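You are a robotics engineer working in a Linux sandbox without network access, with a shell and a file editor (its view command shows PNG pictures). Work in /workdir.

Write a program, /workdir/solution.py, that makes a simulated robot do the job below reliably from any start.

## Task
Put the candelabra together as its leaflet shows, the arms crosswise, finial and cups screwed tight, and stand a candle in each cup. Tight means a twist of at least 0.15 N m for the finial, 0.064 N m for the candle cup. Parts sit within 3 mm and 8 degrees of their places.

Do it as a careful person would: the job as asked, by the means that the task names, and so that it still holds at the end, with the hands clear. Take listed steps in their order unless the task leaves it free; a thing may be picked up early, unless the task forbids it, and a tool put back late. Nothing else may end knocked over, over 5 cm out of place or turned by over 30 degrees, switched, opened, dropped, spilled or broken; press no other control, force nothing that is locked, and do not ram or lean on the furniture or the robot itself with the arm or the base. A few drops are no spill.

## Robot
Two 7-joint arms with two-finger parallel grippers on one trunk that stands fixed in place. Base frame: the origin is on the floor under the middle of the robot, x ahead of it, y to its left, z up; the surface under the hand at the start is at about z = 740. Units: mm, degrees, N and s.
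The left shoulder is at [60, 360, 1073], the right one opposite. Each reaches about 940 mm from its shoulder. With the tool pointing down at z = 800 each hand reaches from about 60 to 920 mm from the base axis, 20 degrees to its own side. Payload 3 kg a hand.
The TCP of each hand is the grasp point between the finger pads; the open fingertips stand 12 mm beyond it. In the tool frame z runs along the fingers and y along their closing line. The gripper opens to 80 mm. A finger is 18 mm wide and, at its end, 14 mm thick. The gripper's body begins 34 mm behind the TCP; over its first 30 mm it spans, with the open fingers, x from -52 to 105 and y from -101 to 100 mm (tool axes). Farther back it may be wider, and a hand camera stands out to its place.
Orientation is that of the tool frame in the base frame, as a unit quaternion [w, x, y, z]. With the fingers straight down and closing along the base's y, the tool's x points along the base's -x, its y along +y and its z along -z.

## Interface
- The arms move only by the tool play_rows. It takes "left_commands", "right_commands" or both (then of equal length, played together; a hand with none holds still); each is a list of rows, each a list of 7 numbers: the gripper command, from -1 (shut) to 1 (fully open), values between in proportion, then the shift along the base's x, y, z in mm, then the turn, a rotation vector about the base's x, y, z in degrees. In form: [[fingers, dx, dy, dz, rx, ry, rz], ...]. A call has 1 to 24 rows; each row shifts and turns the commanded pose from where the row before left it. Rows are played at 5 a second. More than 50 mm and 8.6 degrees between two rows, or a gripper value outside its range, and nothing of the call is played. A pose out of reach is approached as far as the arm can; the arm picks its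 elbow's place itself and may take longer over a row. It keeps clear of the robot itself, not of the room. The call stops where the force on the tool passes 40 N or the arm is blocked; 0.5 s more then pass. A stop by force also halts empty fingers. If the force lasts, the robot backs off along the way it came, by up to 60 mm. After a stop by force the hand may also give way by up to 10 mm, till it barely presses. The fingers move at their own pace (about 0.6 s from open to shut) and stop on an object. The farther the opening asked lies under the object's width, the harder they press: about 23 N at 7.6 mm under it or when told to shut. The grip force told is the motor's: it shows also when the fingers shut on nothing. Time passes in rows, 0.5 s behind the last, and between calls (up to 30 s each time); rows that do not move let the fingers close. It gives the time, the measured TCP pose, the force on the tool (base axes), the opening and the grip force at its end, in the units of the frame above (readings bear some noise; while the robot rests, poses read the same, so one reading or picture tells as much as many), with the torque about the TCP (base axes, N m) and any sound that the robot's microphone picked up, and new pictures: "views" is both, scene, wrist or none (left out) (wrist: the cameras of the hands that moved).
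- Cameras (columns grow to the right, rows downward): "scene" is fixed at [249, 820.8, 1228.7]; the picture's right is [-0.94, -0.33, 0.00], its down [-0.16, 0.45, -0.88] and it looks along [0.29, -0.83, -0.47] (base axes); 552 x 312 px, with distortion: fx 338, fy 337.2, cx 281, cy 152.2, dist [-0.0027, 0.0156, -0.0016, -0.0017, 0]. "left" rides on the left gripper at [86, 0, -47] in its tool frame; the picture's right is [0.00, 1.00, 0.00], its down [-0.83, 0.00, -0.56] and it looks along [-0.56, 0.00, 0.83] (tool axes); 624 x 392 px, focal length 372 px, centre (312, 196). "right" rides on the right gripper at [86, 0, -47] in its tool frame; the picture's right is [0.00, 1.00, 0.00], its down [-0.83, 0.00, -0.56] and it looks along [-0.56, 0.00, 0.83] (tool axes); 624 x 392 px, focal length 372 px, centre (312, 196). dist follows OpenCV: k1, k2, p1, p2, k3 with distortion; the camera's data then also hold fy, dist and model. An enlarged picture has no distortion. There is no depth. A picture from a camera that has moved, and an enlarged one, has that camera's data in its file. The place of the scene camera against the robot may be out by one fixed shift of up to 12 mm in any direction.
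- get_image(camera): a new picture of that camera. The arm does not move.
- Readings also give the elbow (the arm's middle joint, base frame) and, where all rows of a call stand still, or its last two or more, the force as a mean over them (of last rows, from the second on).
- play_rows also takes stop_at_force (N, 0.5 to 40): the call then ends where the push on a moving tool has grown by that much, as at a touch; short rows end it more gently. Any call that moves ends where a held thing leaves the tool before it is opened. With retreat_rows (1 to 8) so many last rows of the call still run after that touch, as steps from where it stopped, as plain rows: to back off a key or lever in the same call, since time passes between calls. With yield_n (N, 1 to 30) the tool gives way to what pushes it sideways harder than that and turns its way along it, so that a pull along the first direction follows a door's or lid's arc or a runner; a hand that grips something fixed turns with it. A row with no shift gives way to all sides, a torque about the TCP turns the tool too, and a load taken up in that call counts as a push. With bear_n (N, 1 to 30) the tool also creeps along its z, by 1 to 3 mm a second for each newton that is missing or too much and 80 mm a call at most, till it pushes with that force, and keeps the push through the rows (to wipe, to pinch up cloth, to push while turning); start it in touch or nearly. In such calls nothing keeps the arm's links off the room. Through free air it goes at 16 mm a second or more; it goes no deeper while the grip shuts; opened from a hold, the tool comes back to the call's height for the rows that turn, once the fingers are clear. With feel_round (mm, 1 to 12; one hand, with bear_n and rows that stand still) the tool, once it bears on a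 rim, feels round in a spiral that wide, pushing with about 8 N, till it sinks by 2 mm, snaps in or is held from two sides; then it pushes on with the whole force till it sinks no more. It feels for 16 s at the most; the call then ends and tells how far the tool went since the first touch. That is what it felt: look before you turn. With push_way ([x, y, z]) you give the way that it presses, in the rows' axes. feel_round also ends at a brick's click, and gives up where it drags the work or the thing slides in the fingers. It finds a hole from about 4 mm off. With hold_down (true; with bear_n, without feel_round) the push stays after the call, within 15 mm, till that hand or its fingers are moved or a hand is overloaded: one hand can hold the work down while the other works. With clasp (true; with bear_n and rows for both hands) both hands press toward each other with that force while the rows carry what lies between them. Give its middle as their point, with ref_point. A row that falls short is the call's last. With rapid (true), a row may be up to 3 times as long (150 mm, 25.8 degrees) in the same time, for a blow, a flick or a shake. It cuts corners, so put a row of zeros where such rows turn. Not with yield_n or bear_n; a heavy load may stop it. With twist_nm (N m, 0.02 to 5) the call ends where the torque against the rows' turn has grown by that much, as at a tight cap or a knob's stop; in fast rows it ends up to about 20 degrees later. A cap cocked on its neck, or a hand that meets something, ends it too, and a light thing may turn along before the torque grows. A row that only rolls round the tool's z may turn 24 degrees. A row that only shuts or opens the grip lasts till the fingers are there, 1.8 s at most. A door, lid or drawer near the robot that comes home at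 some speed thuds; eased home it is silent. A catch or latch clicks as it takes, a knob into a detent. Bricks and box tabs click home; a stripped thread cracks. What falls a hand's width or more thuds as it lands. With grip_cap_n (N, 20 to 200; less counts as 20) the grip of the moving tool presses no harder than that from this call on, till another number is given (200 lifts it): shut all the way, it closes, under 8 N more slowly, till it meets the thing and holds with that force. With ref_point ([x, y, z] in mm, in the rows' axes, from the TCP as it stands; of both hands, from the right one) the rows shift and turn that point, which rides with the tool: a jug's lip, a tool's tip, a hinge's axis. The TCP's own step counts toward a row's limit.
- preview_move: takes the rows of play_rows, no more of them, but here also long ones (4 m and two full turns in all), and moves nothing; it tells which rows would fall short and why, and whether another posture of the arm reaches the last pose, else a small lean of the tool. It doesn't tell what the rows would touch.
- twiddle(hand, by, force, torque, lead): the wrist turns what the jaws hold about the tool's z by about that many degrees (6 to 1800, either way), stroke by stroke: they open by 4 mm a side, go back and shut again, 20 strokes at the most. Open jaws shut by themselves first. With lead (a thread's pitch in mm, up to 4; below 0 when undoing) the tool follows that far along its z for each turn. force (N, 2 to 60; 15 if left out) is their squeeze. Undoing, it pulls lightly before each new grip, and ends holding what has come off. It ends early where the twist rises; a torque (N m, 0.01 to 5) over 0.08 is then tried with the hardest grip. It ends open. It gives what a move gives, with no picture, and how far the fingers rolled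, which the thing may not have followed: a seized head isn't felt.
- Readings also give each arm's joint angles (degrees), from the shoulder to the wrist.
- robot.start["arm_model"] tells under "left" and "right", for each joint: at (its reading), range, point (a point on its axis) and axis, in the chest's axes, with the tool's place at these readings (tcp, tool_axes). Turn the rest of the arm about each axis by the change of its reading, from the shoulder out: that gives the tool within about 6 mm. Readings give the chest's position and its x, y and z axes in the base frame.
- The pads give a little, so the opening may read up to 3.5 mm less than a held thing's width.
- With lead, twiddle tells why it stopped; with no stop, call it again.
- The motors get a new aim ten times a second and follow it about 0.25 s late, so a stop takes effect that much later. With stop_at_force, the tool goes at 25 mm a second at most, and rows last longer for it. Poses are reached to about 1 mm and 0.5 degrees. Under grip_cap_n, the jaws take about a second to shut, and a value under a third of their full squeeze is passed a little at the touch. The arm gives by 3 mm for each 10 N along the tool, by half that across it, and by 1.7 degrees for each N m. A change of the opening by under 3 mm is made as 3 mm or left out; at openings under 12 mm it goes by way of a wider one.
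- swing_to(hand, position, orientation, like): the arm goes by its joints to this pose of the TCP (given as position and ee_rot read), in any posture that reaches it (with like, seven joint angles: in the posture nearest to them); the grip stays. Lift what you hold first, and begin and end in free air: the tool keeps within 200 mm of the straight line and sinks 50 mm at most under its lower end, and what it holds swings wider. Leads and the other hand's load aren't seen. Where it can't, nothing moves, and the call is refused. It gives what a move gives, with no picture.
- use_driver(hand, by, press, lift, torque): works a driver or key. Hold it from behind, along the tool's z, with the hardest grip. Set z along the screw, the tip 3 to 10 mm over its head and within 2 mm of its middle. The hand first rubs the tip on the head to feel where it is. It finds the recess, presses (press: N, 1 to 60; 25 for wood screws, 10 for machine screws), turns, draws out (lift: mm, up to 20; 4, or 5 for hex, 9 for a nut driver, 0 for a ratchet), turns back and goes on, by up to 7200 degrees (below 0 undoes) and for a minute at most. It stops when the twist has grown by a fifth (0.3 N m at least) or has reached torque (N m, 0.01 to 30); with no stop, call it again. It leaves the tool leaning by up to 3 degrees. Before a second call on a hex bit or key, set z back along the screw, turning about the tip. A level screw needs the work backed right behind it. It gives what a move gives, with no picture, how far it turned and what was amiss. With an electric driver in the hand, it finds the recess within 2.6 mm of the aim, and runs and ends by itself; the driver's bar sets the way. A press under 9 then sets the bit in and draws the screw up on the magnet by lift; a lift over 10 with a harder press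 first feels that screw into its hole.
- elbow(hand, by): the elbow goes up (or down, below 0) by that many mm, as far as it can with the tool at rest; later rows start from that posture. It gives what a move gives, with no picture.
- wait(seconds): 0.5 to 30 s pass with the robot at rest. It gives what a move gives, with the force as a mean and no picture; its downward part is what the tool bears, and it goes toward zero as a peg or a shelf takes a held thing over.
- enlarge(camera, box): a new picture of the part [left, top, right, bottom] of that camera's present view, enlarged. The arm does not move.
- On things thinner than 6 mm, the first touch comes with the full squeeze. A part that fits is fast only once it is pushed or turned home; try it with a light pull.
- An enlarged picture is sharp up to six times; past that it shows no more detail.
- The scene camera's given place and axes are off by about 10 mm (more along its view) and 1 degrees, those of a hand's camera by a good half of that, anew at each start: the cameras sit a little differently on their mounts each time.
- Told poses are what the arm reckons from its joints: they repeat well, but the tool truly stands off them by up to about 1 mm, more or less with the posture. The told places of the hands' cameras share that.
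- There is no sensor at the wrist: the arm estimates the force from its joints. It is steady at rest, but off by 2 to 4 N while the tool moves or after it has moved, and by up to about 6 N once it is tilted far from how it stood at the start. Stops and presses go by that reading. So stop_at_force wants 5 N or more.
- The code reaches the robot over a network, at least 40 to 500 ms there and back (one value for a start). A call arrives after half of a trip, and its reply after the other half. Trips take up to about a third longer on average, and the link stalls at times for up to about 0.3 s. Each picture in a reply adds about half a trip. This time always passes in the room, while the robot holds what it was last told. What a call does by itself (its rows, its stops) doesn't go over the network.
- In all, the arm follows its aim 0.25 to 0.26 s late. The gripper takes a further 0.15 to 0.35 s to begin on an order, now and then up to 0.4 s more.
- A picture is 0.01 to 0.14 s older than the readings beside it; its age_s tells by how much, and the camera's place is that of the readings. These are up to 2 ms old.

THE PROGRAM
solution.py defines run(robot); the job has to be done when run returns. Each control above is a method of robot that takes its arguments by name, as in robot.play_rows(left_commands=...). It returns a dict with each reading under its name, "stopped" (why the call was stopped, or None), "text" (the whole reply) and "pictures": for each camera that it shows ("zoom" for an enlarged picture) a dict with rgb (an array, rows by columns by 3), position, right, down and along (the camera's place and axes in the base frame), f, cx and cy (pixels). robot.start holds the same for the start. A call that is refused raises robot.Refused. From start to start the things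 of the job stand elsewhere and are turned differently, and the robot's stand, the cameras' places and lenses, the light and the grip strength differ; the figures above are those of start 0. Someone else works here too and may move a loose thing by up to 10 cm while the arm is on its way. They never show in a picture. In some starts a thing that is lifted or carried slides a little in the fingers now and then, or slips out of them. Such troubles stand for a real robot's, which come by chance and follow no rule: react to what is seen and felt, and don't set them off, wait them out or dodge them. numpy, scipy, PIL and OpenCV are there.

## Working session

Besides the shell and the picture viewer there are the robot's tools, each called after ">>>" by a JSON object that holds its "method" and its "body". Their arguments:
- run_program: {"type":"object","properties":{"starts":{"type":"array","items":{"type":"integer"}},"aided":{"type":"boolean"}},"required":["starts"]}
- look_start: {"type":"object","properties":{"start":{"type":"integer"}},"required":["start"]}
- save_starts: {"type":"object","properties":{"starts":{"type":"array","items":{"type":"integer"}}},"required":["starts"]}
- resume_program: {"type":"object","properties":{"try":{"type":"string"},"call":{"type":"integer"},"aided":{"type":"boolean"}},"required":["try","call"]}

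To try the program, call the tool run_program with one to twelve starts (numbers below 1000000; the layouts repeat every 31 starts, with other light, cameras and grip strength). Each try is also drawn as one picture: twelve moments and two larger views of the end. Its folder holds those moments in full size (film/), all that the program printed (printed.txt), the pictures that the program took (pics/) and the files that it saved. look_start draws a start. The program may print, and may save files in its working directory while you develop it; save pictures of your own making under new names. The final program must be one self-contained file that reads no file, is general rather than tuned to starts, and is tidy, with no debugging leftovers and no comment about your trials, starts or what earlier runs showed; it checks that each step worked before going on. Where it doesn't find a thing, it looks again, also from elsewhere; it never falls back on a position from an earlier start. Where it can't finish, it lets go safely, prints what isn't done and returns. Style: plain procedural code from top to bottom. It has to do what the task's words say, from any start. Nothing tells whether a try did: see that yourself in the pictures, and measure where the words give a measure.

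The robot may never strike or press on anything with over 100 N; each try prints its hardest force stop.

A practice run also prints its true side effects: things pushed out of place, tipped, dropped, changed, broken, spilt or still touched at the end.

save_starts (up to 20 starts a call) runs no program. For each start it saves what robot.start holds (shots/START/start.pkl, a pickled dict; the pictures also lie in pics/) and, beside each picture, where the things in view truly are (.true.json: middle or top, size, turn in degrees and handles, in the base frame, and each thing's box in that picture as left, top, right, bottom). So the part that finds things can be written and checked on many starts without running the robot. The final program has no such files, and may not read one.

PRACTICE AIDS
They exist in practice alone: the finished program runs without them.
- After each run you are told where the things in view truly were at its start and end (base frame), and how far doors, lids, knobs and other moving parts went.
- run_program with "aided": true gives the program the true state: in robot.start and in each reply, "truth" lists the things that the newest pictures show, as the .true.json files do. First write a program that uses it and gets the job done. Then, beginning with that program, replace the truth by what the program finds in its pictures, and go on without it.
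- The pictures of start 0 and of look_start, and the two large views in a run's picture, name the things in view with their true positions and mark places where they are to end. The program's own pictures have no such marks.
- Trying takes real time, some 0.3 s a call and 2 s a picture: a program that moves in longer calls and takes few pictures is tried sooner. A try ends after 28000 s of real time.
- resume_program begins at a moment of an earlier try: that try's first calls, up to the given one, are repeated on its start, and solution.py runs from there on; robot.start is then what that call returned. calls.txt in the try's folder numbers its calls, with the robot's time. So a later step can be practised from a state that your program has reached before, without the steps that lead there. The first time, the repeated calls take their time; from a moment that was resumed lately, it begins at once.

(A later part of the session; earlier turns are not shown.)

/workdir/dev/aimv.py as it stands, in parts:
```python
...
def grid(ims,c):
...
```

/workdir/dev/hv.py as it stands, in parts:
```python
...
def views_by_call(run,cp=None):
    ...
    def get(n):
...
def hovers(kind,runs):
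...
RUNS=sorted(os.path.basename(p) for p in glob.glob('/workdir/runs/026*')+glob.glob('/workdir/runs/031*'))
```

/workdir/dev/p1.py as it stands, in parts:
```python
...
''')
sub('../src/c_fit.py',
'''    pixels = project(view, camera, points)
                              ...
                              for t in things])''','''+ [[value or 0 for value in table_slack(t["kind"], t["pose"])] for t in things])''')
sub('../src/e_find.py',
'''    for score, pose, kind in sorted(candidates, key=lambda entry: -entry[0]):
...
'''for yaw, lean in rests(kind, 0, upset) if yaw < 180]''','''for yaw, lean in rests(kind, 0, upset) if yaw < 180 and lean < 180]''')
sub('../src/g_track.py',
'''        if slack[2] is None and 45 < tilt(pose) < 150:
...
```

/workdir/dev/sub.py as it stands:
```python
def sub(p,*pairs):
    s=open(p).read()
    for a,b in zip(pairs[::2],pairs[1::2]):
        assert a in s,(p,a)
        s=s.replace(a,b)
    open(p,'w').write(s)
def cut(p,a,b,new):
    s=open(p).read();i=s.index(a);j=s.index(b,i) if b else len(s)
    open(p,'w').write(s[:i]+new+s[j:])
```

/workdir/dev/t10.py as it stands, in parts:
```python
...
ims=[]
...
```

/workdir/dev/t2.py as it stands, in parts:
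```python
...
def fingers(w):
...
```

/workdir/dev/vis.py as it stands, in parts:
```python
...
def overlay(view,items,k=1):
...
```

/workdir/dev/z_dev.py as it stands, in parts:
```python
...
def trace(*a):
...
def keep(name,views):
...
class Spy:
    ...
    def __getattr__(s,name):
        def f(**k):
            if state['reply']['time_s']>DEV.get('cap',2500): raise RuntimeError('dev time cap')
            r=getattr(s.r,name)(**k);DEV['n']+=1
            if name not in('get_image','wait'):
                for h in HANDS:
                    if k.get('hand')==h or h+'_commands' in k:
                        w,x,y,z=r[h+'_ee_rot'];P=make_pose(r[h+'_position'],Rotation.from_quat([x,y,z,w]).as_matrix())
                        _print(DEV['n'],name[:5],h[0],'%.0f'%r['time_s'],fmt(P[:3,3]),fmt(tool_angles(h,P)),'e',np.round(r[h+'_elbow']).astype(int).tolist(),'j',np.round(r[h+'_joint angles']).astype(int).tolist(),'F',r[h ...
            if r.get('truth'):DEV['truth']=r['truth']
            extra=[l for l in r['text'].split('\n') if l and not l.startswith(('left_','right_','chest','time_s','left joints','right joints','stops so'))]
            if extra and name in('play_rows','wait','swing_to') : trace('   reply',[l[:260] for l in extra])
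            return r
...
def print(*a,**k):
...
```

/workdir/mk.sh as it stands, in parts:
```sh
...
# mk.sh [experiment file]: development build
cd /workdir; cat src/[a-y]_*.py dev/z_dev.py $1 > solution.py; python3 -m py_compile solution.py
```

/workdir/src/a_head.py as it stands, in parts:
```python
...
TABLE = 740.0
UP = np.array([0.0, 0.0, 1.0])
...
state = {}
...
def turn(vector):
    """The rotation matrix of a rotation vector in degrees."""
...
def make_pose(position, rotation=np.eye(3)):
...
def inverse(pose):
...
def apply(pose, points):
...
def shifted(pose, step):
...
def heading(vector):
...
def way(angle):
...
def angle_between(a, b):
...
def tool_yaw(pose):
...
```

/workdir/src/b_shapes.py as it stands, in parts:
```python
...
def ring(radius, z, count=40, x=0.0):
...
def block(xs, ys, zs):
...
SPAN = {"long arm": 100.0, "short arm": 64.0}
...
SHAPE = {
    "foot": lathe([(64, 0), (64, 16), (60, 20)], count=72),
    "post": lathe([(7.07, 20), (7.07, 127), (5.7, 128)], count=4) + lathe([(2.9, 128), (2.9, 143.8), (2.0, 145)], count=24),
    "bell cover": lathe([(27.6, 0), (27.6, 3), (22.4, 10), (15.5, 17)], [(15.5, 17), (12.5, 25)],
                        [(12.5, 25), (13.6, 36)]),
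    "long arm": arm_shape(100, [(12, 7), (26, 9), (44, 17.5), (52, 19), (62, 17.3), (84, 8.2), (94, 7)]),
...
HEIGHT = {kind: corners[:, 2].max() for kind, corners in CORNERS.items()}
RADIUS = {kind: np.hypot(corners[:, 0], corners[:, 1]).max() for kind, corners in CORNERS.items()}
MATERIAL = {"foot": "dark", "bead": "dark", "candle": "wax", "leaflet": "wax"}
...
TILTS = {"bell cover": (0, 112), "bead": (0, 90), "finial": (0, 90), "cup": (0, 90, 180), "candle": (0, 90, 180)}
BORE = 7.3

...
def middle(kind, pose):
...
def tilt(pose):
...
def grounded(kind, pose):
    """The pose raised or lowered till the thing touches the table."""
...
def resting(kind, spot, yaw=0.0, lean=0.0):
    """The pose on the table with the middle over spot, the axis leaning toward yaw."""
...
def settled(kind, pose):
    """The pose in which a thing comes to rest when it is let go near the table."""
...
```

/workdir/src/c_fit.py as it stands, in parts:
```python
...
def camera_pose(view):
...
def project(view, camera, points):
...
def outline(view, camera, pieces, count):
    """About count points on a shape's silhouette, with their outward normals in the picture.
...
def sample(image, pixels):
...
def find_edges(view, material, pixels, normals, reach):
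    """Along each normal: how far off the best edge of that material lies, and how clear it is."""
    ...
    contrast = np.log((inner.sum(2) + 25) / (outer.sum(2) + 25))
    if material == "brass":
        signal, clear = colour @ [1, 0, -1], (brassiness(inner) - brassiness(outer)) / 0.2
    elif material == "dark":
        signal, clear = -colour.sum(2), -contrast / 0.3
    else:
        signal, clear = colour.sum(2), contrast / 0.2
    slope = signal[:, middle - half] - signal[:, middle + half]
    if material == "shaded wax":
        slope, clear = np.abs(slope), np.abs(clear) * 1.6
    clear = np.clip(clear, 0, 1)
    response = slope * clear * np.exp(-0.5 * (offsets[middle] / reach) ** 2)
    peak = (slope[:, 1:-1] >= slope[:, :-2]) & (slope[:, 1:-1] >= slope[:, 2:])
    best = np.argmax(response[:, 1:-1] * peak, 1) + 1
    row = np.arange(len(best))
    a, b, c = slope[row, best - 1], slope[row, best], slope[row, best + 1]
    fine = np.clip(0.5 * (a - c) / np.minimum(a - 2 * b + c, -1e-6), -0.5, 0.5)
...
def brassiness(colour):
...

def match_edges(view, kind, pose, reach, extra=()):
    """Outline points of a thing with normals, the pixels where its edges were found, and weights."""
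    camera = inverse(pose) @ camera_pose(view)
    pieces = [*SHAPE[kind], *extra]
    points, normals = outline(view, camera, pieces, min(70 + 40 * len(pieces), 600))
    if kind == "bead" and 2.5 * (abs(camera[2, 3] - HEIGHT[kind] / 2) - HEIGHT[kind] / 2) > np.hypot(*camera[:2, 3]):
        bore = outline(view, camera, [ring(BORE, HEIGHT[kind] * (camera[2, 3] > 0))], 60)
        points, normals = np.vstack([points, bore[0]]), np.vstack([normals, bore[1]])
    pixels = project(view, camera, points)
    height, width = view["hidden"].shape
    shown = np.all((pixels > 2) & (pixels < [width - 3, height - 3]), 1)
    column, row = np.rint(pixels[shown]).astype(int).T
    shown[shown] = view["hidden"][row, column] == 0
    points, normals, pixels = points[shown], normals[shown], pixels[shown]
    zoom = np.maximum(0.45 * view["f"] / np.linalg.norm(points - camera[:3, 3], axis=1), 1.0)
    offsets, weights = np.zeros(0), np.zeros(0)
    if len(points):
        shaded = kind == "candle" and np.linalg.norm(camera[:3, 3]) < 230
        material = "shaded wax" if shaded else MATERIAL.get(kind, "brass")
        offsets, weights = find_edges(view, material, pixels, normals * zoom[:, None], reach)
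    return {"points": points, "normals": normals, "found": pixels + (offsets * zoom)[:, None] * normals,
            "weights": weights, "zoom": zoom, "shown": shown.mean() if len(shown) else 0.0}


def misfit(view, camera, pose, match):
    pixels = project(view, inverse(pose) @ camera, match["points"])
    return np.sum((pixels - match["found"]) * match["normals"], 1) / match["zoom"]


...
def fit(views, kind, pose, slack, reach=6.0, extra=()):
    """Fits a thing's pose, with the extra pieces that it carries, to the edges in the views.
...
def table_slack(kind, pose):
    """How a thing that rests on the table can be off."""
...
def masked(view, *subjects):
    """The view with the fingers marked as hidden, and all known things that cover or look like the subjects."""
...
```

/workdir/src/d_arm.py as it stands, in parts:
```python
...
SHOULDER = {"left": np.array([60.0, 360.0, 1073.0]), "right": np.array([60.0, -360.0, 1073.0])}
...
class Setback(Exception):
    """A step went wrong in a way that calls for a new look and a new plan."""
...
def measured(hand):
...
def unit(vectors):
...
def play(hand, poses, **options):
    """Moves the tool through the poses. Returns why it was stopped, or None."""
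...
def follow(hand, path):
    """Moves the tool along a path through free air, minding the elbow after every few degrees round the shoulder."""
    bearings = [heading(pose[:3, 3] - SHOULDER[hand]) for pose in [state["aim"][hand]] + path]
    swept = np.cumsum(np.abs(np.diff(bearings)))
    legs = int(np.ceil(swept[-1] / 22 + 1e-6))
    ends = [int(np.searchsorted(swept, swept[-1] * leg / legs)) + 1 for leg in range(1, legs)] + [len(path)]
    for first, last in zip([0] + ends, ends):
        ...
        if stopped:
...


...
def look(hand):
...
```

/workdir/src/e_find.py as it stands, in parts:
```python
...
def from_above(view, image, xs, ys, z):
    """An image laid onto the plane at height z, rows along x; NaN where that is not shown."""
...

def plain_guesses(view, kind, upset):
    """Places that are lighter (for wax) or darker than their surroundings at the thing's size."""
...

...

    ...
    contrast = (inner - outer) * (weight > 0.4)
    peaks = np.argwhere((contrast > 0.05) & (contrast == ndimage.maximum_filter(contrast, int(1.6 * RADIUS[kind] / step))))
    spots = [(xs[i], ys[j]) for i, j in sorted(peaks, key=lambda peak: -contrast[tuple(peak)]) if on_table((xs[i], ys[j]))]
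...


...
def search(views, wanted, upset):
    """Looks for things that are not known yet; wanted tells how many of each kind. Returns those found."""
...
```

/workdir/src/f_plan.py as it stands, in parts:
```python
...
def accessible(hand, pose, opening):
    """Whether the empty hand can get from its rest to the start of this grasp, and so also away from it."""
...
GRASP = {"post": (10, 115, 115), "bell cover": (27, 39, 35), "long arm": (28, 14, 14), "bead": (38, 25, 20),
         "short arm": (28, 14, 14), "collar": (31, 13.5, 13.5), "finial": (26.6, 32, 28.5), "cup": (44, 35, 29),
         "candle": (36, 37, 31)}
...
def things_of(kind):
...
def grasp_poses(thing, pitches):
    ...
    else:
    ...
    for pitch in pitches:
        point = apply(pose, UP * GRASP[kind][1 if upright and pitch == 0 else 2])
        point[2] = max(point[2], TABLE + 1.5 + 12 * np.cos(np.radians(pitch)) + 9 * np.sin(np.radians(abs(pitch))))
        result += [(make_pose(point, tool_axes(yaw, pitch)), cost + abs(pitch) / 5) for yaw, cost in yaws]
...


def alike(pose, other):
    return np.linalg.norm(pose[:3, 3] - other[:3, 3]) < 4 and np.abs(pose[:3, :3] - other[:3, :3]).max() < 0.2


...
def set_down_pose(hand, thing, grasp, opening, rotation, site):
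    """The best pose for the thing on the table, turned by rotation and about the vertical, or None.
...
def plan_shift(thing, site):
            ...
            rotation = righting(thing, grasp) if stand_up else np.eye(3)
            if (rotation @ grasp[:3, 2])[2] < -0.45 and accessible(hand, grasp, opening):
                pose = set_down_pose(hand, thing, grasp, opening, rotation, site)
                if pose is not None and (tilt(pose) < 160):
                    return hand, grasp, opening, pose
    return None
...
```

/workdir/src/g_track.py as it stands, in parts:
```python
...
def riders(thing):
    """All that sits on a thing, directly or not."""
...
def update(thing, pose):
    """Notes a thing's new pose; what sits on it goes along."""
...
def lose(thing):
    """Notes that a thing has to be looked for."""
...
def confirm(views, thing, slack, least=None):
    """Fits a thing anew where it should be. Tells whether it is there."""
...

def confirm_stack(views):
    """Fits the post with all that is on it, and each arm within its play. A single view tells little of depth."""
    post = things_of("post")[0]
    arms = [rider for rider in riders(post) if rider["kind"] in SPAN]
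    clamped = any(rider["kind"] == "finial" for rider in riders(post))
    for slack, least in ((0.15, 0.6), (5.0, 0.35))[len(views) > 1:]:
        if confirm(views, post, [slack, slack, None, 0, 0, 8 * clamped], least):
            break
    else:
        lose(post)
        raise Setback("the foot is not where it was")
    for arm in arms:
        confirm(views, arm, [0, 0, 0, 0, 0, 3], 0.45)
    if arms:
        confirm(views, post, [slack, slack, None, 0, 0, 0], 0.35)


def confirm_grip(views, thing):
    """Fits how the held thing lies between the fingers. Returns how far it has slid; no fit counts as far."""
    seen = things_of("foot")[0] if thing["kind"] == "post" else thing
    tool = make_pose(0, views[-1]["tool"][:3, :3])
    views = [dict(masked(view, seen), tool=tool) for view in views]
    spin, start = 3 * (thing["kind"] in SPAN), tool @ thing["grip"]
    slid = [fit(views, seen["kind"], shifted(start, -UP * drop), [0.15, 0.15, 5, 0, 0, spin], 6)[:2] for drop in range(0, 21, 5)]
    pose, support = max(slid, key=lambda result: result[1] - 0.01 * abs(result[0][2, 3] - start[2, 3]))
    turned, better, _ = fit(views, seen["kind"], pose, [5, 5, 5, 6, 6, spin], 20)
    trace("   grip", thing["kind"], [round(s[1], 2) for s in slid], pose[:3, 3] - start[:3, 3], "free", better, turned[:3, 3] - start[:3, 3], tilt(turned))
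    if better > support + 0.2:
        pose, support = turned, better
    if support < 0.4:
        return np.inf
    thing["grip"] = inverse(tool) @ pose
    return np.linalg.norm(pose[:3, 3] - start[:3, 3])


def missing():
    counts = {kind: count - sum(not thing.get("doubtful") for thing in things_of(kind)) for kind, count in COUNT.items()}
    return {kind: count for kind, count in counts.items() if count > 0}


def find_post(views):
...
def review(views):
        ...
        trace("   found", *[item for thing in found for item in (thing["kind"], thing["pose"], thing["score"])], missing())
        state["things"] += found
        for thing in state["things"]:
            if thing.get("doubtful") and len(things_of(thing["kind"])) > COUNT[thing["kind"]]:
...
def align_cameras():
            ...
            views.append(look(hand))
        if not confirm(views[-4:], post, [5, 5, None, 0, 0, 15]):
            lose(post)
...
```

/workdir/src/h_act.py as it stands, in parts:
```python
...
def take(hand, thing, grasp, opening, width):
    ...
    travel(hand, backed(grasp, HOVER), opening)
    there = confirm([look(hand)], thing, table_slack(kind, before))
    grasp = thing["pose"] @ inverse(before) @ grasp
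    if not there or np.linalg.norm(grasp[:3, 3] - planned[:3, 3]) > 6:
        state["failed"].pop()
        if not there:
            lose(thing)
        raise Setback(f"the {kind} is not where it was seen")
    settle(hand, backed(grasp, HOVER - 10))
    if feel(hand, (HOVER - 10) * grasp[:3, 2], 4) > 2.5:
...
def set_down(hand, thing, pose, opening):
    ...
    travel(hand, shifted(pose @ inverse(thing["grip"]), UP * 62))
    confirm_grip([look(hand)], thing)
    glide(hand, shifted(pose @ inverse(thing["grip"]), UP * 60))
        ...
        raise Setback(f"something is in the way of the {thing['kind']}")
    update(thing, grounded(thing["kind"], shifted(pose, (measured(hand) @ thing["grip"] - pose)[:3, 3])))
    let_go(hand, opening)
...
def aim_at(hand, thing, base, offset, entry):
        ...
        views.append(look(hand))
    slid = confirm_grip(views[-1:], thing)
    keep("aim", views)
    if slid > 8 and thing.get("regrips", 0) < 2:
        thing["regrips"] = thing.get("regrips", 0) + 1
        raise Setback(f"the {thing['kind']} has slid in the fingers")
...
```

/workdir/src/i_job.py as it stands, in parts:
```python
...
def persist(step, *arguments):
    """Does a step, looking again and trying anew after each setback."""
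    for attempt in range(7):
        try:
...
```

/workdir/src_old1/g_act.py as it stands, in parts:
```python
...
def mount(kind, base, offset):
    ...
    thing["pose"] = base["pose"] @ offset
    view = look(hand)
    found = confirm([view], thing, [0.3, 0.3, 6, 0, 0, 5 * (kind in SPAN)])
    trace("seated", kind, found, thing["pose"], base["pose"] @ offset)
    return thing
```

View /workdir/v.png

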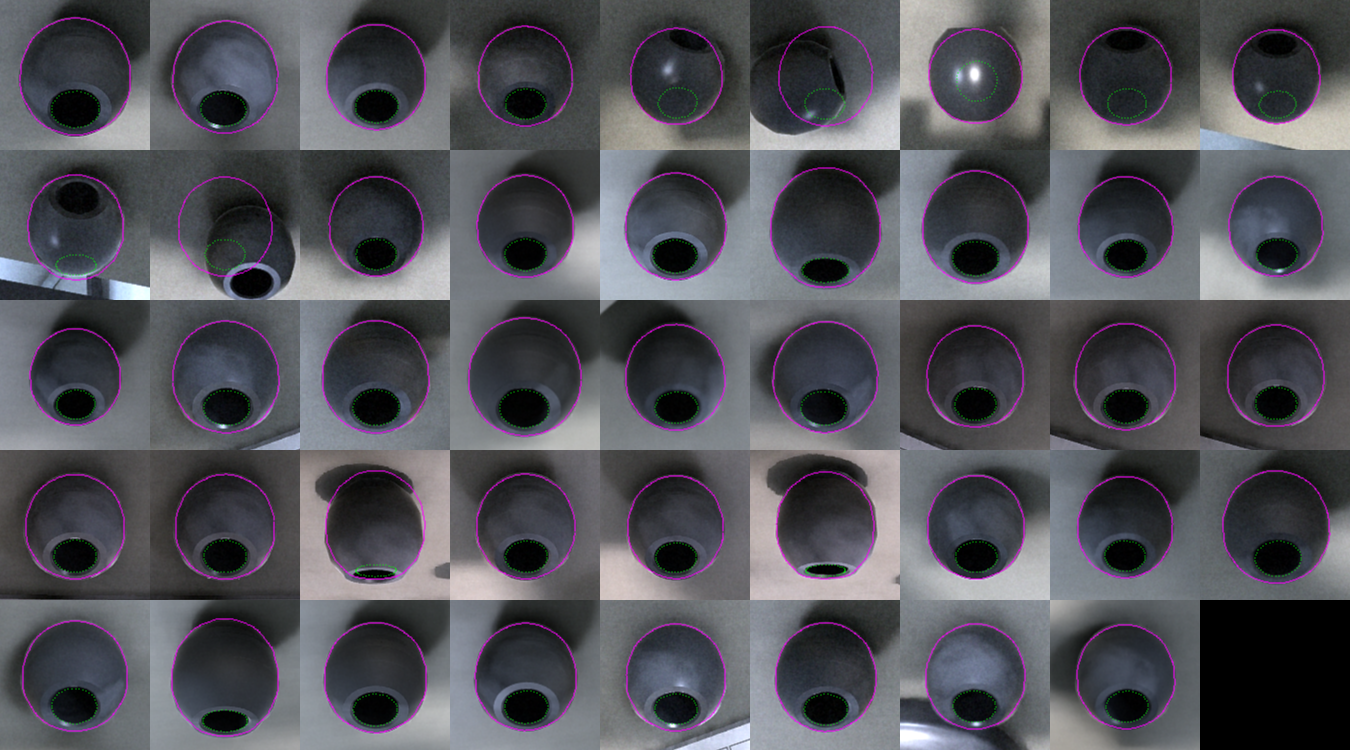

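```bash
cd /workdir/dev; python3 - <<'E'
from sub import *
sub('../src/c_fit.py','''        shaded = kind == "candle" and np.linalg.norm(camera[:3, 3]) < 230
        material = "shaded wax" if shaded else MATERIAL.get(kind, "brass")
''','''        shaded = kind in ("candle", "bead") and np.linalg.norm(camera[:3, 3]) < 230
        material = "shaded" if shaded else MATERIAL.get(kind, "brass")
''','material == "shaded wax"','material == "shaded"')
E
cat > t11.py <<'E'
from hv import *
import vis
data=[]
for run,n,v,p,l in hovers('bead',RUNS):
    state['things']=[];state['held']={}
    data.append((run,n,masked(v),dict(state['mount'])))
up=[d for d in data if not(d[0]=='026_start35' and 300<d[1]<460)]
for b in (7.3,7.5,7.7,7.9):
    vis.__dict__['BORE']=b;S=[]
    for run,n,mv,m in up:
        state['mount']=m;t=mv['tool'];spot=t[:3,3]+t[:3,2]*60;P=resting('bead',spot)
        S.append(max(fit([mv],'bead',P,table_slack('bead',P),re)[1] for re in (6,20)))
    print(b,np.mean(S).round(3),np.sort(S)[:6].round(2))
E
python3 t11.py
```

```text
7.3 0.771 [0.54 0.61 0.62 0.65 0.65 0.67]
7.5 0.804 [0.54 0.65 0.71 0.71 0.72 0.72]
7.7 0.815 [0.54 0.65 0.69 0.74 0.76 0.77]
7.9 0.822 [0.54 0.65 0.75 0.76 0.76 0.78]
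```

```bash
cd /workdir/dev; sed -i 's/BORE = 7.3/BORE = 7.8/' ../src/b_shapes.py; python3 t10.py | awk '{print $1,$2,$5,$7}' | tr '\n' '|' | sed 's/0[23][16]_start//g'; cat > t12.py <<'E'
from hv import *
def wick(view,pose):
    camera=inverse(pose)@camera_pose(view)
    top=camera[2,3]>HEIGHT['candle']/2
    face=HEIGHT['candle']*top
    def light(points): return sample(view['rgb'],project(view,camera,points)[None])[0].sum(1)
    spots=block(np.linspace(-4,4,17),np.linspace(-4,4,17),(face+(2 if top else -2),))
    return light(spots).min()/np.median(light(ring(12,face)))
R=[];ims=[]
for run,n,v,p,l in hovers('candle',RUNS):
    if p is None: print(run,n,'none');continue
    P=make_pose(p[:3]);r=wick(v,P);r2=wick(v,shifted(P,[6*np.cos(np.radians(tool_yaw(v['tool'])+90)),6*np.sin(np.radians(tool_yaw(v['tool'])+90)),0])+0)
    R.append((r,run,n,l.split()[4]))
    c=project(v,camera_pose(v),apply(P,UP*36))
    ims.append((r,cv2.getRectSubPix((v['rgb'][...,::-1]*1.3).clip(0,255).astype('u1'),(130,150),(float(c[0]),float(c[1])))))
R.sort();print(len(R),[round(float(r[0]),2) for r in R[::4]],R[-4:],sorted(r[3] for r in R)[:8])
ims.sort(key=lambda e:-e[0]);cv2.imwrite('/workdir/v.png',grid([i for _,i in ims[:10]+ims[-10:]],10))
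E
python3 t12.py
```

```text
31 249 0.82 0.79|32 247 0.85 0.81|33 192 0.87 0.76|35 198 0.76 0.71|35 344 0.69 0.75|35 372 0.59 0.51|35 390 0.59 0.96|35 405 0.71 0.75|35 422 0.56 0.65|35 441 0.63 0.84|35 458 0.47 0.67|35 468 0.88 0.76|37 257 0.88 0.78|38 355 0.82 0.78|39 229 0.85 0.75|39 246 0.78 0.78|40 206 0.85 0.67|40 238 0.96 0.69|41 317 0.85 0.76|42 62 0.85 0.74|42 184 0.89 0.69|57 211 0.89 0.69|52 203 0.86 0.78|59 223 0.82 0.76|61 280 0.82 0.65|61 290 0.84 0.71|61 300 0.82 0.69|61 310 0.80 0.64|61 320 0.77 0.68|61 338 0.54 0.67|61 349 0.77 0.75|61 366 0.77 0.71|61 376 0.65 0.66|62 195 0.85 0.77|64 276 0.88 0.80|68 235 0.87 0.71|69 269 0.84 0.70|70 236 0.80 0.67|70 253 0.84 0.79|72 243 0.82 0.64|73 63 0.84 0.71|73 187 0.86 0.79|74 196 0.75 0.71|88 240 0.80 0.80|026_start38 899 none
026_start57 739 none
77 [0.27, 0.36, 0.39, 0.41, 0.43, 0.45, 0.46, 0.48, 0.5, 0.51, 0.53, 0.57, 0.61, 0.63, 0.66, 0.69, 0.73, 0.77, 0.88, 1.47] [(np.float32(0.88303834), '031_start72', 680, '0.89'), (np.float32(0.9083937), '031_start73', 832, '0.81'), (np.float32(1.012481), '031_start88', 1095, '0.71'), (np.float32(1.4656947), '031_start52', 728, '0.80')] ['0.68', '0.68', '0.70', '0.71', '0.74', '0.79', '0.80', '0.81']
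```

View /workdir/v.png

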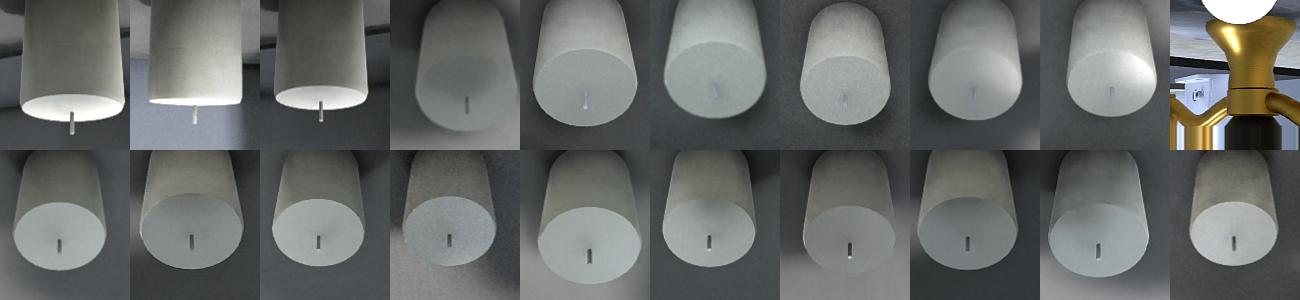

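```bash
cd /workdir/dev; cat > t12.py <<'E'
from hv import *
def wick(view,pose):
    camera=inverse(pose)@camera_pose(view)
    top=camera[2,3]>HEIGHT['candle']/2
    across=np.linspace(-3.5,3.5,29)[:,None,None]*unit(np.cross(UP,camera[:3,3]))
    along=UP*(np.linspace(2.5,6.5,12)[:,None]*(1 if top else -1)+HEIGHT['candle']*top)
    profile=np.log(sample(view['rgb'],project(view,camera,across+along)).mean(1)+10)
    bend=profile[4:-4]-(profile[:-8]+profile[8:])/2
    return np.abs(bend).max()
R=[];ims=[]
for run,n,v,p,l in hovers('candle',RUNS):
    if p is None or p[2]>741: continue
    P=make_pose(p[:3]);r=wick(v,P);r2=[wick(v,shifted(P,s*8*way(tool_yaw(v['tool'])+90))) for s in (1,-1)]
    R.append((round(float(r),3),round(float(max(r2)),3),round(float(min(r2)),3),run,n))
R.sort();print(len(R),R[:8],sorted(r[1] for r in R)[::-1][:30])
E
python3 t12.py
```

```text
76 [(0.018, 0.007, 0.007, '031_start52', 784), (0.027, 0.012, 0.008, '031_start72', 819), (0.028, 0.056, 0.01, '031_start72', 680), (0.042, 0.02, 0.018, '031_start70', 760), (0.044, 0.012, 0.01, '031_start68', 737), (0.057, 0.013, 0.009, '031_start52', 696), (0.073, 0.017, 0.015, '026_start32', 817), (0.089, 0.036, 0.015, '026_start40', 664)] [0.122, 0.056, 0.041, 0.038, 0.037, 0.036, 0.036, 0.031, 0.031, 0.03, 0.028, 0.027, 0.027, 0.026, 0.025, 0.024, 0.024, 0.023, 0.023, 0.022, 0.022, 0.021, 0.021, 0.02, 0.02, 0.02, 0.019, 0.019, 0.019, 0.018]
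```

```bash
cd /workdir/dev; cat > p2.py <<'E'
from sub import *
cut('../src/c_fit.py','def match_edges(','def misfit(','''def match_outline(view, camera, pieces, material, reach):
    """Outline points of a shape with normals, the pixels where its edges were found, and weights."""
    points, normals = outline(view, camera, pieces, min(70 + 40 * len(pieces), 600))
    pixels = project(view, camera, points)
    height, width = view["hidden"].shape
    shown = np.all((pixels > 2) & (pixels < [width - 3, height - 3]), 1)
    column, row = np.rint(pixels[shown]).astype(int).T
    shown[shown] = view["hidden"][row, column] == 0
    points, normals, pixels = points[shown], normals[shown], pixels[shown]
    zoom = np.maximum(0.45 * view["f"] / np.linalg.norm(points - camera[:3, 3], axis=1), 1.0)
    offsets, weights = np.zeros(0), np.zeros(0)
    if len(points):
        offsets, weights = find_edges(view, material, pixels, normals * zoom[:, None], reach)
    return {"points": points, "normals": normals, "found": pixels + (offsets * zoom)[:, None] * normals,
            "weights": weights, "zoom": zoom, "shown": shown}


def match_edges(view, kind, pose, reach, extra=()):
    """Matches a thing's outline. Close by, in the hand's shadow, wax and bead may be lighter or darker than the table.

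    The bead is nearly a ball, so its black bore is matched too.
    """
    camera = inverse(pose) @ camera_pose(view)
    shaded = kind in ("candle", "bead") and np.linalg.norm(camera[:3, 3]) < 230
    match = match_outline(view, camera, [*SHAPE[kind], *extra], "shaded" if shaded else MATERIAL.get(kind, "brass"), reach)
    face = HEIGHT[kind] * (camera[2, 3] > 0)
    if kind == "bead" and not 0 < camera[2, 3] < face and 3 * abs(camera[2, 3] - face) > np.hypot(*camera[:2, 3]):
        bore = match_outline(view, camera, [ring(BORE, face)], "dark", reach)
        match = {name: np.concatenate([match[name], bore[name]]) for name in match}
    return dict(match, shown=match["shown"].mean() if len(match["shown"]) else 0.0)


''')
E
python3 p2.py;  python3 t10.py | awk '{print $1,$2,$5,$7}' | tr '\n' '|' | sed 's/0[23][16]_start//g'; cat t3.py
```

```text
31 249 0.85 0.60|32 247 0.79 0.69|33 192 0.89 0.63|35 198 0.83 0.65|35 344 0.51 0.87|35 372 0.36 0.50|35 390 0.32 0.96|35 405 0.50 0.78|35 422 0.35 0.65|35 441 0.56 0.82|35 458 0.34 0.67|35 468 0.90 0.65|37 257 0.90 0.70|38 355 0.85 0.68|39 229 0.89 0.63|39 246 0.83 0.74|40 206 0.87 0.67|40 238 0.89 0.65|41 317 0.88 0.65|42 62 0.79 0.64|42 184 0.91 0.66|57 211 0.90 0.61|52 203 0.89 0.67|59 223 0.80 0.62|61 280 0.85 0.65|61 290 0.87 0.71|61 300 0.84 0.67|61 310 0.87 0.64|61 320 0.84 0.65|61 338 0.54 0.63|61 349 0.80 0.65|61 366 0.81 0.64|61 376 0.65 0.66|62 195 0.84 0.63|64 276 0.90 0.69|68 235 0.86 0.66|69 269 0.82 0.70|70 236 0.79 0.60|70 253 0.87 0.69|72 243 0.85 0.64|73 63 0.83 0.71|73 187 0.89 0.62|74 196 0.76 0.67|88 240 0.84 0.67|from vis import *
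RUN=sys.argv[1]
for s in map(int,sys.argv[2:]):
    reset();V=run_views(f'/workdir/runs/{RUN}_start{s}');t0=time.process_time()
    find_room(V);t1=time.process_time()
    F=search(V,COUNT,False);n1=len(F);state['things']+=F;t2=time.process_time()
    calibrate(V,F,14);state['doubt']=1.5;state['things']=[]
    find_room(V);F=search(V,COUNT,False);state['things']+=F;calibrate(V,F,4);t3=time.process_time()
    T=truth(s)
    print('==',s,[int(v) for v in state['table'].values()],n1,len(F),np.round([t1-t0,t2-t1,t3-t2],1))
    out=[]
    for t in state['things']:
        c=middle(t['kind'],t['pose']);m=[u for u in T if u['kind']==t['kind']]
        d=min([c[:2]-u['centre'][:2] for u in m],key=np.linalg.norm) if m else np.array([np.nan]*2)
        _,sup,sh=fit([masked(v,t) for v in V],t['kind'],t['pose'],table_slack(t['kind'],t['pose']),2)
        out.append(f"{t['kind'][:4]} {t.get('score',0):.1f} {sup:.2f}"+(f" ({d[0]:.0f},{d[1]:.0f})" if np.linalg.norm(d)>3 else ''))
    print('   ','|'.join(out))
mont([overlay(v,[(t['kind'],t['pose']) for t in state['things']]) for v in V],flip=True)
```

```bash
cd /workdir/dev; cat > p3.py <<'E'
from sub import *
cut('../src/g_track.py','def confirm_stack(','def missing(','''def confirm_stack(views):
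    """Fits the post with all that is on it, and each arm within its play. A single view tells little of depth."""
    post = things_of("post")[0]
    arms = [rider for rider in riders(post) if rider["kind"] in SPAN]
    for slack, least in ((0.15, 0.6), (5.0, 0.35))[len(views) > 1:]:
        if confirm(views, post, [slack, slack, None, 0, 0, 8 * (len(arms) == 2)], least):
            break
    else:
        lose(post)
        raise Setback("the foot is not where it was")
    for arm in arms:
        confirm(views, arm, [0, 0, 0, 0, 0, 3], 0.45)
    if arms:
        confirm(views, post, [slack, slack, None, 0, 0, 0], 0.35)


def confirm_grip(view, thing):
    """Fits how the held thing lies between the fingers. Returns how far it has slid, or None if the view doesn't tell."""
    seen = things_of("foot")[0] if thing["kind"] == "post" else thing
    tool = make_pose(0, turn(-UP * tool_yaw(view["tool"])) @ view["tool"][:3, :3])
    views, start = [dict(masked(view, seen), tool=tool)], tool @ thing["grip"]
    along, spin = (2, 3) if thing["kind"] in SPAN else (0.15, 0)
    slid = [fit(views, seen["kind"], shifted(start, -UP * drop), [along, 0.15, 5, 0, 0, spin], 6)[:2] for drop in range(0, 21, 5)]
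    pose, support = max(slid, key=lambda result: result[1] - 0.01 * abs(result[0][2, 3] - start[2, 3]))
    turned, better, _ = fit(views, seen["kind"], pose, [5, 5, 5, 6, 6, spin], 20)
    trace("   grip", thing["kind"], [round(s[1], 2) for s in slid], pose[:3, 3] - start[:3, 3], "free", better, turned[:3, 3] - start[:3, 3], tilt(turned))
    if better > support + 0.2:
        pose, support = turned, better
    if support < 0.4:
        return None
    thing["grip"] = inverse(tool) @ pose
    return np.linalg.norm(pose[:3, 3] - start[:3, 3])


def confirm_wick(view, thing):
    """Tells whether a candle's end that faces the camera has a wick if it should, and else turns its pose round."""
    camera = inverse(thing["pose"]) @ camera_pose(view)
    top = camera[2, 3] > HEIGHT["candle"] / 2
    across = np.linspace(-3.5, 3.5, 29)[:, None, None] * unit(np.cross(UP, camera[:3, 3]))
    along = UP * (np.linspace(2.5, 6.5, 12)[:, None] * (1 if top else -1) + HEIGHT["candle"] * top)
    profile = np.log(sample(view["rgb"], project(view, camera, across + along)).mean(1) + 10)
    ridge = np.abs(profile[4:-4] - (profile[:-8] + profile[8:]) / 2).max()
    trace("   wick", top, ridge)
    if (ridge > 0.04) != top:
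        thing["pose"] = thing["pose"] @ make_pose(UP * HEIGHT["candle"], turn([180, 0, 0]))
    return (ridge > 0.04) == top


''')
sub('../src/g_track.py','''        state["things"] += found
''','''        state["things"] += [dict(thing, astray=True) for thing in found]
''','[5, 5, None, 0, 0, 15]):','[5, 5, None, 0, 0, 15], 0.35):')
sub('../src/h_act.py','''    there = confirm([look(hand)], thing, table_slack(kind, before))
    grasp = thing["pose"] @ inverse(before) @ grasp
    if not there or np.linalg.norm(grasp[:3, 3] - planned[:3, 3]) > 6:
        state["failed"].pop()
        if not there:
            lose(thing)
        raise Setback(f"the {kind} is not where it was seen")
''','''    view = look(hand)
    state["failed"].pop()
    if not confirm([view], thing, table_slack(kind, before)):
        lose(thing)
        raise Setback(f"the {kind} is not where it was seen")
    if kind == "candle" and thing.get("astray") and not confirm_wick(view, thing):
        raise Setback("the candle's wick is at its other end")
    grasp = thing["pose"] @ inverse(before) @ grasp
    if not alike(grasp, planned, 6):
        raise Setback(f"the {kind} has moved")
    state["failed"].append(planned)
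''',
'confirm_grip([look(hand)], thing)','confirm_grip(look(hand), thing)',
'''    update(thing, grounded(thing["kind"], shifted(pose, (measured(hand) @ thing["grip"] - pose)[:3, 3])))''',
'''    update(thing, settled(thing["kind"], shifted(pose, (measured(hand) @ thing["grip"] - pose)[:3, 3])))''',
'''    slid = confirm_grip(views[-1:], thing)
    keep("aim", views)
    if slid > 8 and thing.get("regrips", 0) < 2:
''','''    slid = confirm_grip(views[1], thing)
    slid = confirm_grip(views[0], thing) if slid is None else slid
    keep("aim", views)
    if (slid is None or slid > 8) and thing.get("regrips", 0) < 2:
''')
sub('../src/f_plan.py','''def alike(pose, other):
    return np.linalg.norm(pose[:3, 3] - other[:3, 3]) < 4 and''','''def alike(pose, other, mm=4.0):
    return np.linalg.norm(pose[:3, 3] - other[:3, 3]) < mm and''',
'''        point = apply(pose, UP * GRASP[kind][1 if upright and pitch == 0 else 2])
''','''        point = apply(pose, UP * GRASP[kind][1 if upright and pitch == 0 else 2]) if upright or lying else middle(kind, pose)
''',
'''            if (rotation @ grasp[:3, 2])[2] < -0.45 and accessible(hand, grasp, opening):
                pose = set_down_pose(hand, thing, grasp, opening, rotation, site)
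                if pose is not None and (tilt(pose) < 160):
''','''            helps = not stand_up or (rotation @ thing["pose"][:3, 2])[2] > -0.9
            if helps and (rotation @ grasp[:3, 2])[2] < -0.45 and accessible(hand, grasp, opening):
                pose = set_down_pose(hand, thing, grasp, opening, rotation, site)
                if pose is not None:
''')
sub('../src/d_arm.py','''    """Moves the tool along a path through free air, minding the elbow after every few degrees round the shoulder."""
    bearings = [heading(pose[:3, 3] - SHOULDER[hand]) for pose in [state["aim"][hand]] + path]
    swept = np.cumsum(np.abs(np.diff(bearings)))
''','''    """Moves the tool along a path through free air, minding the elbow after every few degrees of swing or slant."""
    poses = [state["aim"][hand]] + path
    swings = np.abs(np.diff([heading(pose[:3, 3] - SHOULDER[hand]) for pose in poses]))
    swept = np.cumsum(swings + 0.6 * np.array([angle_between(a[:3, 2], b[:3, 2]) for a, b in zip(poses, path)]))
''')
sub('../src/i_job.py','range(7)','range(10)')
sub('z_dev.py',"DEV.get('cap',2500)","DEV.get('cap',4500)")
E
python3 p3.py; cat > t13.py <<'E'
from hv import *
for run in RUNS:
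    for f in sorted(glob.glob(f'/workdir/runs/{run}/aim_*.pkl')):
        views=get(run,os.path.basename(f)[:-4]);v=views[-1];t=state['held'][v['hand']]
        if t['kind']=='long arm':
            g=t['grip'].copy();log=[];vis.__dict__['trace']=lambda *a:log.append(a)
            confirm_grip(v,t);print(run,max(log[0][2]),(t['grip']-g)[:3,3].round(1))
E
python3 t13.py
```

```text
026_start31 1.0 [ 0.4 -0.  -0.2]
026_start32 1.0 [-0.1  0.1  0. ]
026_start33 0.95 [ 0.8 -0.  -0.6]
026_start35 0.87 [-0.2  0.   0.3]
026_start37 0.88 [-0. -0. -0.]
026_start38 0.98 [ 0.4  0.  -0.3]
026_start39 1.0 [ 0.4  0.  -0.2]
026_start40 0.86 [-0.  -0.1 -0. ]
026_start41 0.09 [0. 0. 0.]
026_start41 1.0 [ 0.1  0.  -0.1]
026_start42 1.0 [ 0.7  0.  -0.5]
026_start57 0.95 [-0.1 -0.   0. ]
031_start52 0.99 [ 0.7 -0.  -1.4]
031_start59 1.0 [ 0.4  0.  -0.2]
031_start61 1.0 [-0.4  0.   0. ]
031_start62 0.87 [-0.  -0.2  0.1]
031_start64 0.88 [ 0.5  0.1 -0.7]
031_start68 1.0 [ 0.1 -0.   0. ]
031_start69 1.0 [ 0.6  0.  -0.4]
031_start70 1.0 [ 0.6  0.1 -1.3]
031_start72 1.0 [2.5 0.  0.6]
031_start73 1.0 [ 0.2 -0.  -0.3]
031_start74 1.0 [ 0.  0. -0.]
031_start88 1.0 [ 0.4 -0.1 -0.7]
```

```bash
cd /workdir/dev; cat > t14.py <<'E'
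from hv import *
for run,calls,old in (('031_start61',(90,93),(566.9,-249.7,17)),('031_start68',None,None)):
    get=views_by_call(run)
    if calls is None: print(os.popen(f'grep -v elbow ../runs/{run}/log.txt | grep -B3 -A8 "#83 " | cut -c1-120; grep get_image ../runs/{run}/calls.txt | sed -n 13,20p').read());break
    V=[get(n) for n in calls]
    state['things']=[t for t in state['things'] if t['kind'] not in('post','foot')]
    for v in V:
        b=masked(v)
        for k,p in plain_guesses(b,'foot',False):
            q,s,sh=fit([masked(w) for w in V],k,p,table_slack(k,p),14);print(p[:2,3],q[:2,3].round(),s,sh)
        print()
    P=make_pose([647.2,-238.4,740],turn(UP*16.7))
    print(fit([masked(w) for w in V],'foot',P,table_slack('foot',P),6),fit([masked(w) for w in V],'post',P,table_slack('post',P),6)[1:])
E
python3 t14.py
```

```text
[ 608. -280.] [ 612. -280.] 0.054945054945054944 1.0
[1032. -552.] [1051. -539.] 0.0 0.21818181818181817
[ 464. -312.] [ 464. -305.] 0.0 0.42727272727272725
[752.  96.] [794. 106.] 0.12903225806451613 0.36363636363636365
[ 904. -272.] [ 904. -288.] 0.0 0.23636363636363636

[ 648. -280.] [ 649. -283.] 0.05789473684210526 1.0
[ 504. -264.] [ 503. -260.] 0.0 0.6454545454545455
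[536.  48.] [565.  46.] 0.0641025641025641 0.42727272727272725
[792. -56.] [830. -45.] 0.03125 0.34545454545454546
[696. 216.] [696. 216.] 0.0 0.2909090909090909

(array([[ 9.57822495e-01, -2.87360520e-01,  0.00000000e+00,
         6.46368989e+02],
       [ 2.87360520e-01,  9.57822495e-01,  0.00000000e+00,
        -2.40395704e+02],
       [ 0.00000000e+00,  0.00000000e+00,  1.00000000e+00,
         7.40000000e+02],
       [ 0.00000000e+00,  0.00000000e+00,  0.00000000e+00,
         1.00000000e+00]]), 0.6681818181818182, np.float64(1.0)) (0.9556650246305419, np.float64(0.9384615384615385))
#72 t114    grip collar [1.0, 0.0, 0.0, 0.0, 0.0] [-0.0, -0.0, -0.2] free 1.00 [-0.1, -0.2, 0.1] 2.45
#75 t121 set down collar -1.00
#77 t125 shift post left <795.1,-28.1,740.0 y13.9 t0.0> <490.0,120.0,740.0 y-90.0 t0.0>
#83 t133    fit post 0.92 [5.6, -17.3, 0.0] <800.7,-45.4,740.0 y8.1 t0.0>
#83 t133 PRINT setback: the post is not where it was seen
#89 t143 site <490.0,120.0,740.0 y0.0 t0.0>
#89 t143 shift post right <800.7,-45.4,740.0 y8.1 t0.0> <490.0,120.0,740.0 y-0.0 t0.0>
#99 t164    fit post 0.00 none None
#99 t164 PRINT setback: the post is not where it was seen
#105 t172    fit post 0.86 [-5.5, 17.3, -0.0] <795.1,-28.1,740.0 y9.0 t0.0>
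#105 t172 site <490.0,120.0,740.0 y0.0 t0.0>
#105 t172 shift post right <795.1,-28.1,740.0 y9.0 t0.0> <490.0,120.0,740.0 y-0.0 t0.0>
#108 t179    fit post 0.96 [1.6, -0.7, -0.0] <796.8,-28.8,740.0 y10.8 t0.0>
63 100.7 s get_image
72 114.4 s get_image
83 133.2 s get_image
86 139.5 s get_image
89 143.6 s get_image
99 163.8 s get_image
102 168.1 s get_image
105 172.2 s get_image
```

```bash
cd /workdir/dev; cat > t14.py <<'E'
from hv import *
get=views_by_call('031_start68')
state['things']=[]
ims=[]
for n in (83,99,108):
    v=get(n);P=make_pose([796.8,-28.8,740],turn(UP*10.8))
    ims.append(overlay(v,[('post',P),('foot',P)]))
    print([fit([masked(v)],k,P,table_slack(k,P),r)[1:] for k in('post','foot') for r in (6,20)])
cv2.imwrite('/workdir/v.png',cv2.resize(grid(ims,3),None,fx=.75,fy=.75))
E
python3 t14.py
```

```text
[(0.9496402877697842, np.float64(0.972027972027972)), (0.9565217391304348, np.float64(0.965034965034965)), (0.8620689655172413, np.float64(0.2636363636363636)), (0.8620689655172413, np.float64(0.2636363636363636))]
[(0.8823529411764706, np.float64(1.0)), (0.8897058823529411, np.float64(1.0)), (0.4782608695652174, np.float64(0.6272727272727273)), (0.4782608695652174, np.float64(0.6272727272727273))]
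[(0.9343065693430657, np.float64(1.0)), (0.9343065693430657, np.float64(1.0)), (0.43478260869565216, np.float64(0.6272727272727273)), (0.43478260869565216, np.float64(0.6272727272727273))]
```

View /workdir/v.png

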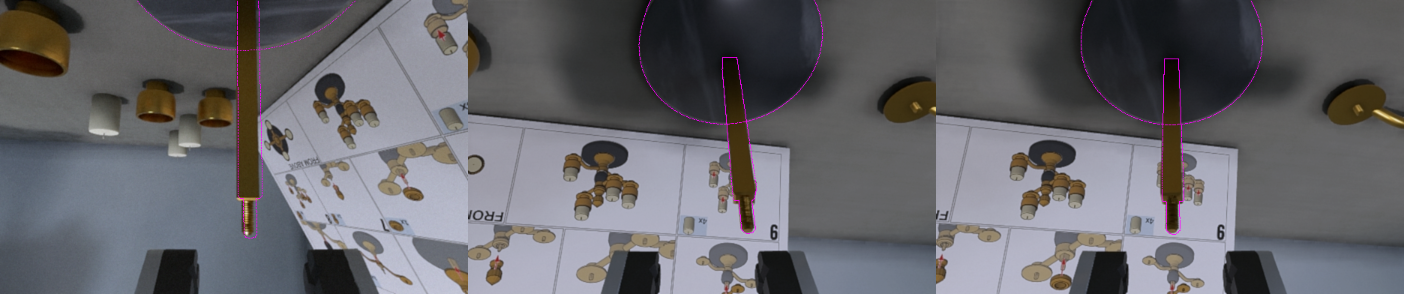

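```bash
cd /workdir/dev; cat > p4.py <<'E'
from sub import *
sub('../src/h_act.py','''    if not confirm([view], thing, table_slack(kind, before)):
''','''    slack = table_slack(kind, before)
    if not (confirm([view], thing, [1, 1] + slack[2:], 0.7) or confirm([view], thing, slack)):
''')
cut('../src/e_find.py','def plain_guesses(','    peaks = np.argwhere','''def blob_contrast(flat, radius):
    """How much higher a map is within a radius of each place than round it."""
    known, flat = np.isfinite(flat).astype(np.float32), np.nan_to_num(flat)
    weights = [cv2.GaussianBlur(known, (0, 0), share * radius) for share in (0.55, 1.2)]
    inner, outer = (cv2.GaussianBlur(flat, (0, 0), share * radius) / (weight + 1e-4) for share, weight in zip((0.55, 1.2), weights))
    return (inner - outer) * (weights[0] > 0.4)


def rim_contrast(flat, radius):
    """How much of a circle round each place runs along an edge where the map falls outward."""
    slopes = np.nan_to_num(np.gradient(ndimage.uniform_filter(np.nan_to_num(flat), 2) + 0 * flat))
    slopes /= np.hypot(*slopes) + 0.04
    offsets = np.mgrid[-radius - 4:radius + 5, -radius - 4:radius + 5]
    distance = np.hypot(*offsets) + 1e-6
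    band = np.exp(-0.5 * (distance - radius) ** 2)
    return -sum(cv2.filter2D(slope, -1, offset / distance * band / band.sum()) for slope, offset in zip(slopes, offsets))


def plain_guesses(view, kind, upset):
    """Places that are lighter (for wax) or darker than their surroundings at the thing's size."""
    step = 3.0
    xs, ys = np.arange(240.0, 1040.0, step), np.arange(-720.0, 640.0, step)
    light = np.log(view["rgb"].mean(2) + 8) * (1 if kind == "candle" else -1)
    light[brassiness(view["rgb"]) > 0.24] = np.nan
    flat = from_above(view, light, xs, ys, TABLE + {"foot": 12, "bead": 20, "candle": 40}[kind])
    contrast = rim_contrast(flat, round(RADIUS[kind] / step)) if kind == "foot" else blob_contrast(flat, RADIUS[kind] / step)
''')
E
python3 p4.py; cat > t14.py <<'E'
from hv import *
for run in RUNS:
    try: get=views_by_call(run)
    except IndexError: continue
    d=f'/workdir/runs/{run}';calls=[int(l.split()[0]) for l in open(d+'/calls.txt') if 'get_image' in l][:12]
    l=[l for l in open(d+'/log.txt') if 'fit post' in l][0];m=re.search(r'<(.*),(.*),(.*) y(.*) t(.*)>',l);P=make_pose([float(x) for x in m.groups()[:3]])
    state['things']=[t for t in state['things'] if t['kind']=='leaflet'];out=[]
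    for n in calls+([90,93] if run=='031_start61' else []):
        if n==90: P=make_pose([647.2,-238.4,740])
        v=masked(get(n))
        if match_edges(v,'foot',P,2)['shown']>0.5:
            D=[np.linalg.norm((p-P)[:2,3]) for k,p in plain_guesses(v,'foot',False)]
            out.append('%d:%.0f'%(np.argmin(D),min(D)) if D else 'none')
    print(run[4:],*out,end=' | ')
E
python3 t14.py
```

```text
start31 0:11 0:8 0:14 0:8 0:8 0:17 0:8 | start32 0:11 0:5 0:16 0:11 0:6 0:10 0:8 | start33 0:7 0:9 0:15 0:9 0:12 0:9 0:12 | start35 0:6 0:12 0:10 0:8 0:12 0:11 0:13 | start37 0:18 0:7 0:15 0:11 0:16 0:10 0:10 0:7 0:11 0:10 | start38 0:7 0:15 0:13 0:23 0:9 0:9 0:6 0:11 0:10 | start39 0:10 0:13 0:10 0:13 0:11 0:7 0:14 0:8 0:7 0:11 | start40 0:17 0:7 0:16 0:5 0:14 0:9 0:4 | start41 0:9 0:11 0:7 0:12 0:13 0:10 0:8 0:11 | start42 0:7 0:13 0:5 0:13 0:12 0:5 0:8 0:11 | start43 0:10 0:15 0:12 0:15 0:13 0:3 0:9 0:8 | start57 0:9 0:14 0:10 0:15 0:8 0:9 0:7 0:9 0:10 | start52 0:11 0:16 0:13 0:18 0:9 0:5 0:14 0:17 0:9 0:7 | start59 0:9 0:17 0:9 0:16 0:7 0:4 0:15 0:9 0:7 0:10 | start61 0:16 0:13 0:19 0:8 0:12 0:7 0:6 0:8 0:14 | start62 0:14 0:8 0:14 0:9 0:8 0:14 0:8 | start64 0:10 0:9 0:15 0:9 0:9 0:5 0:13 | start68 0:13 0:5 0:13 0:14 0:8 0:9 0:8 0:9 0:12 | start69 0:5 0:14 0:9 0:12 0:9 0:7 0:8 0:16 | start70 0:8 0:14 0:11 0:18 0:10 0:6 0:10 0:8 0:7 0:10 | start72 0:11 0:12 0:9 0:14 0:8 0:2 0:5 0:4 | start73 0:4 0:13 0:5 0:13 0:9 0:16 0:9 0:7 0:12 | start74 0:5 0:9 0:8 0:13 0:12 0:9 0:13 0:9 0:8 0:10 | start88 0:9 0:13 0:13 0:14 0:8 0:8 0:9 0:8 0:11 | 
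```

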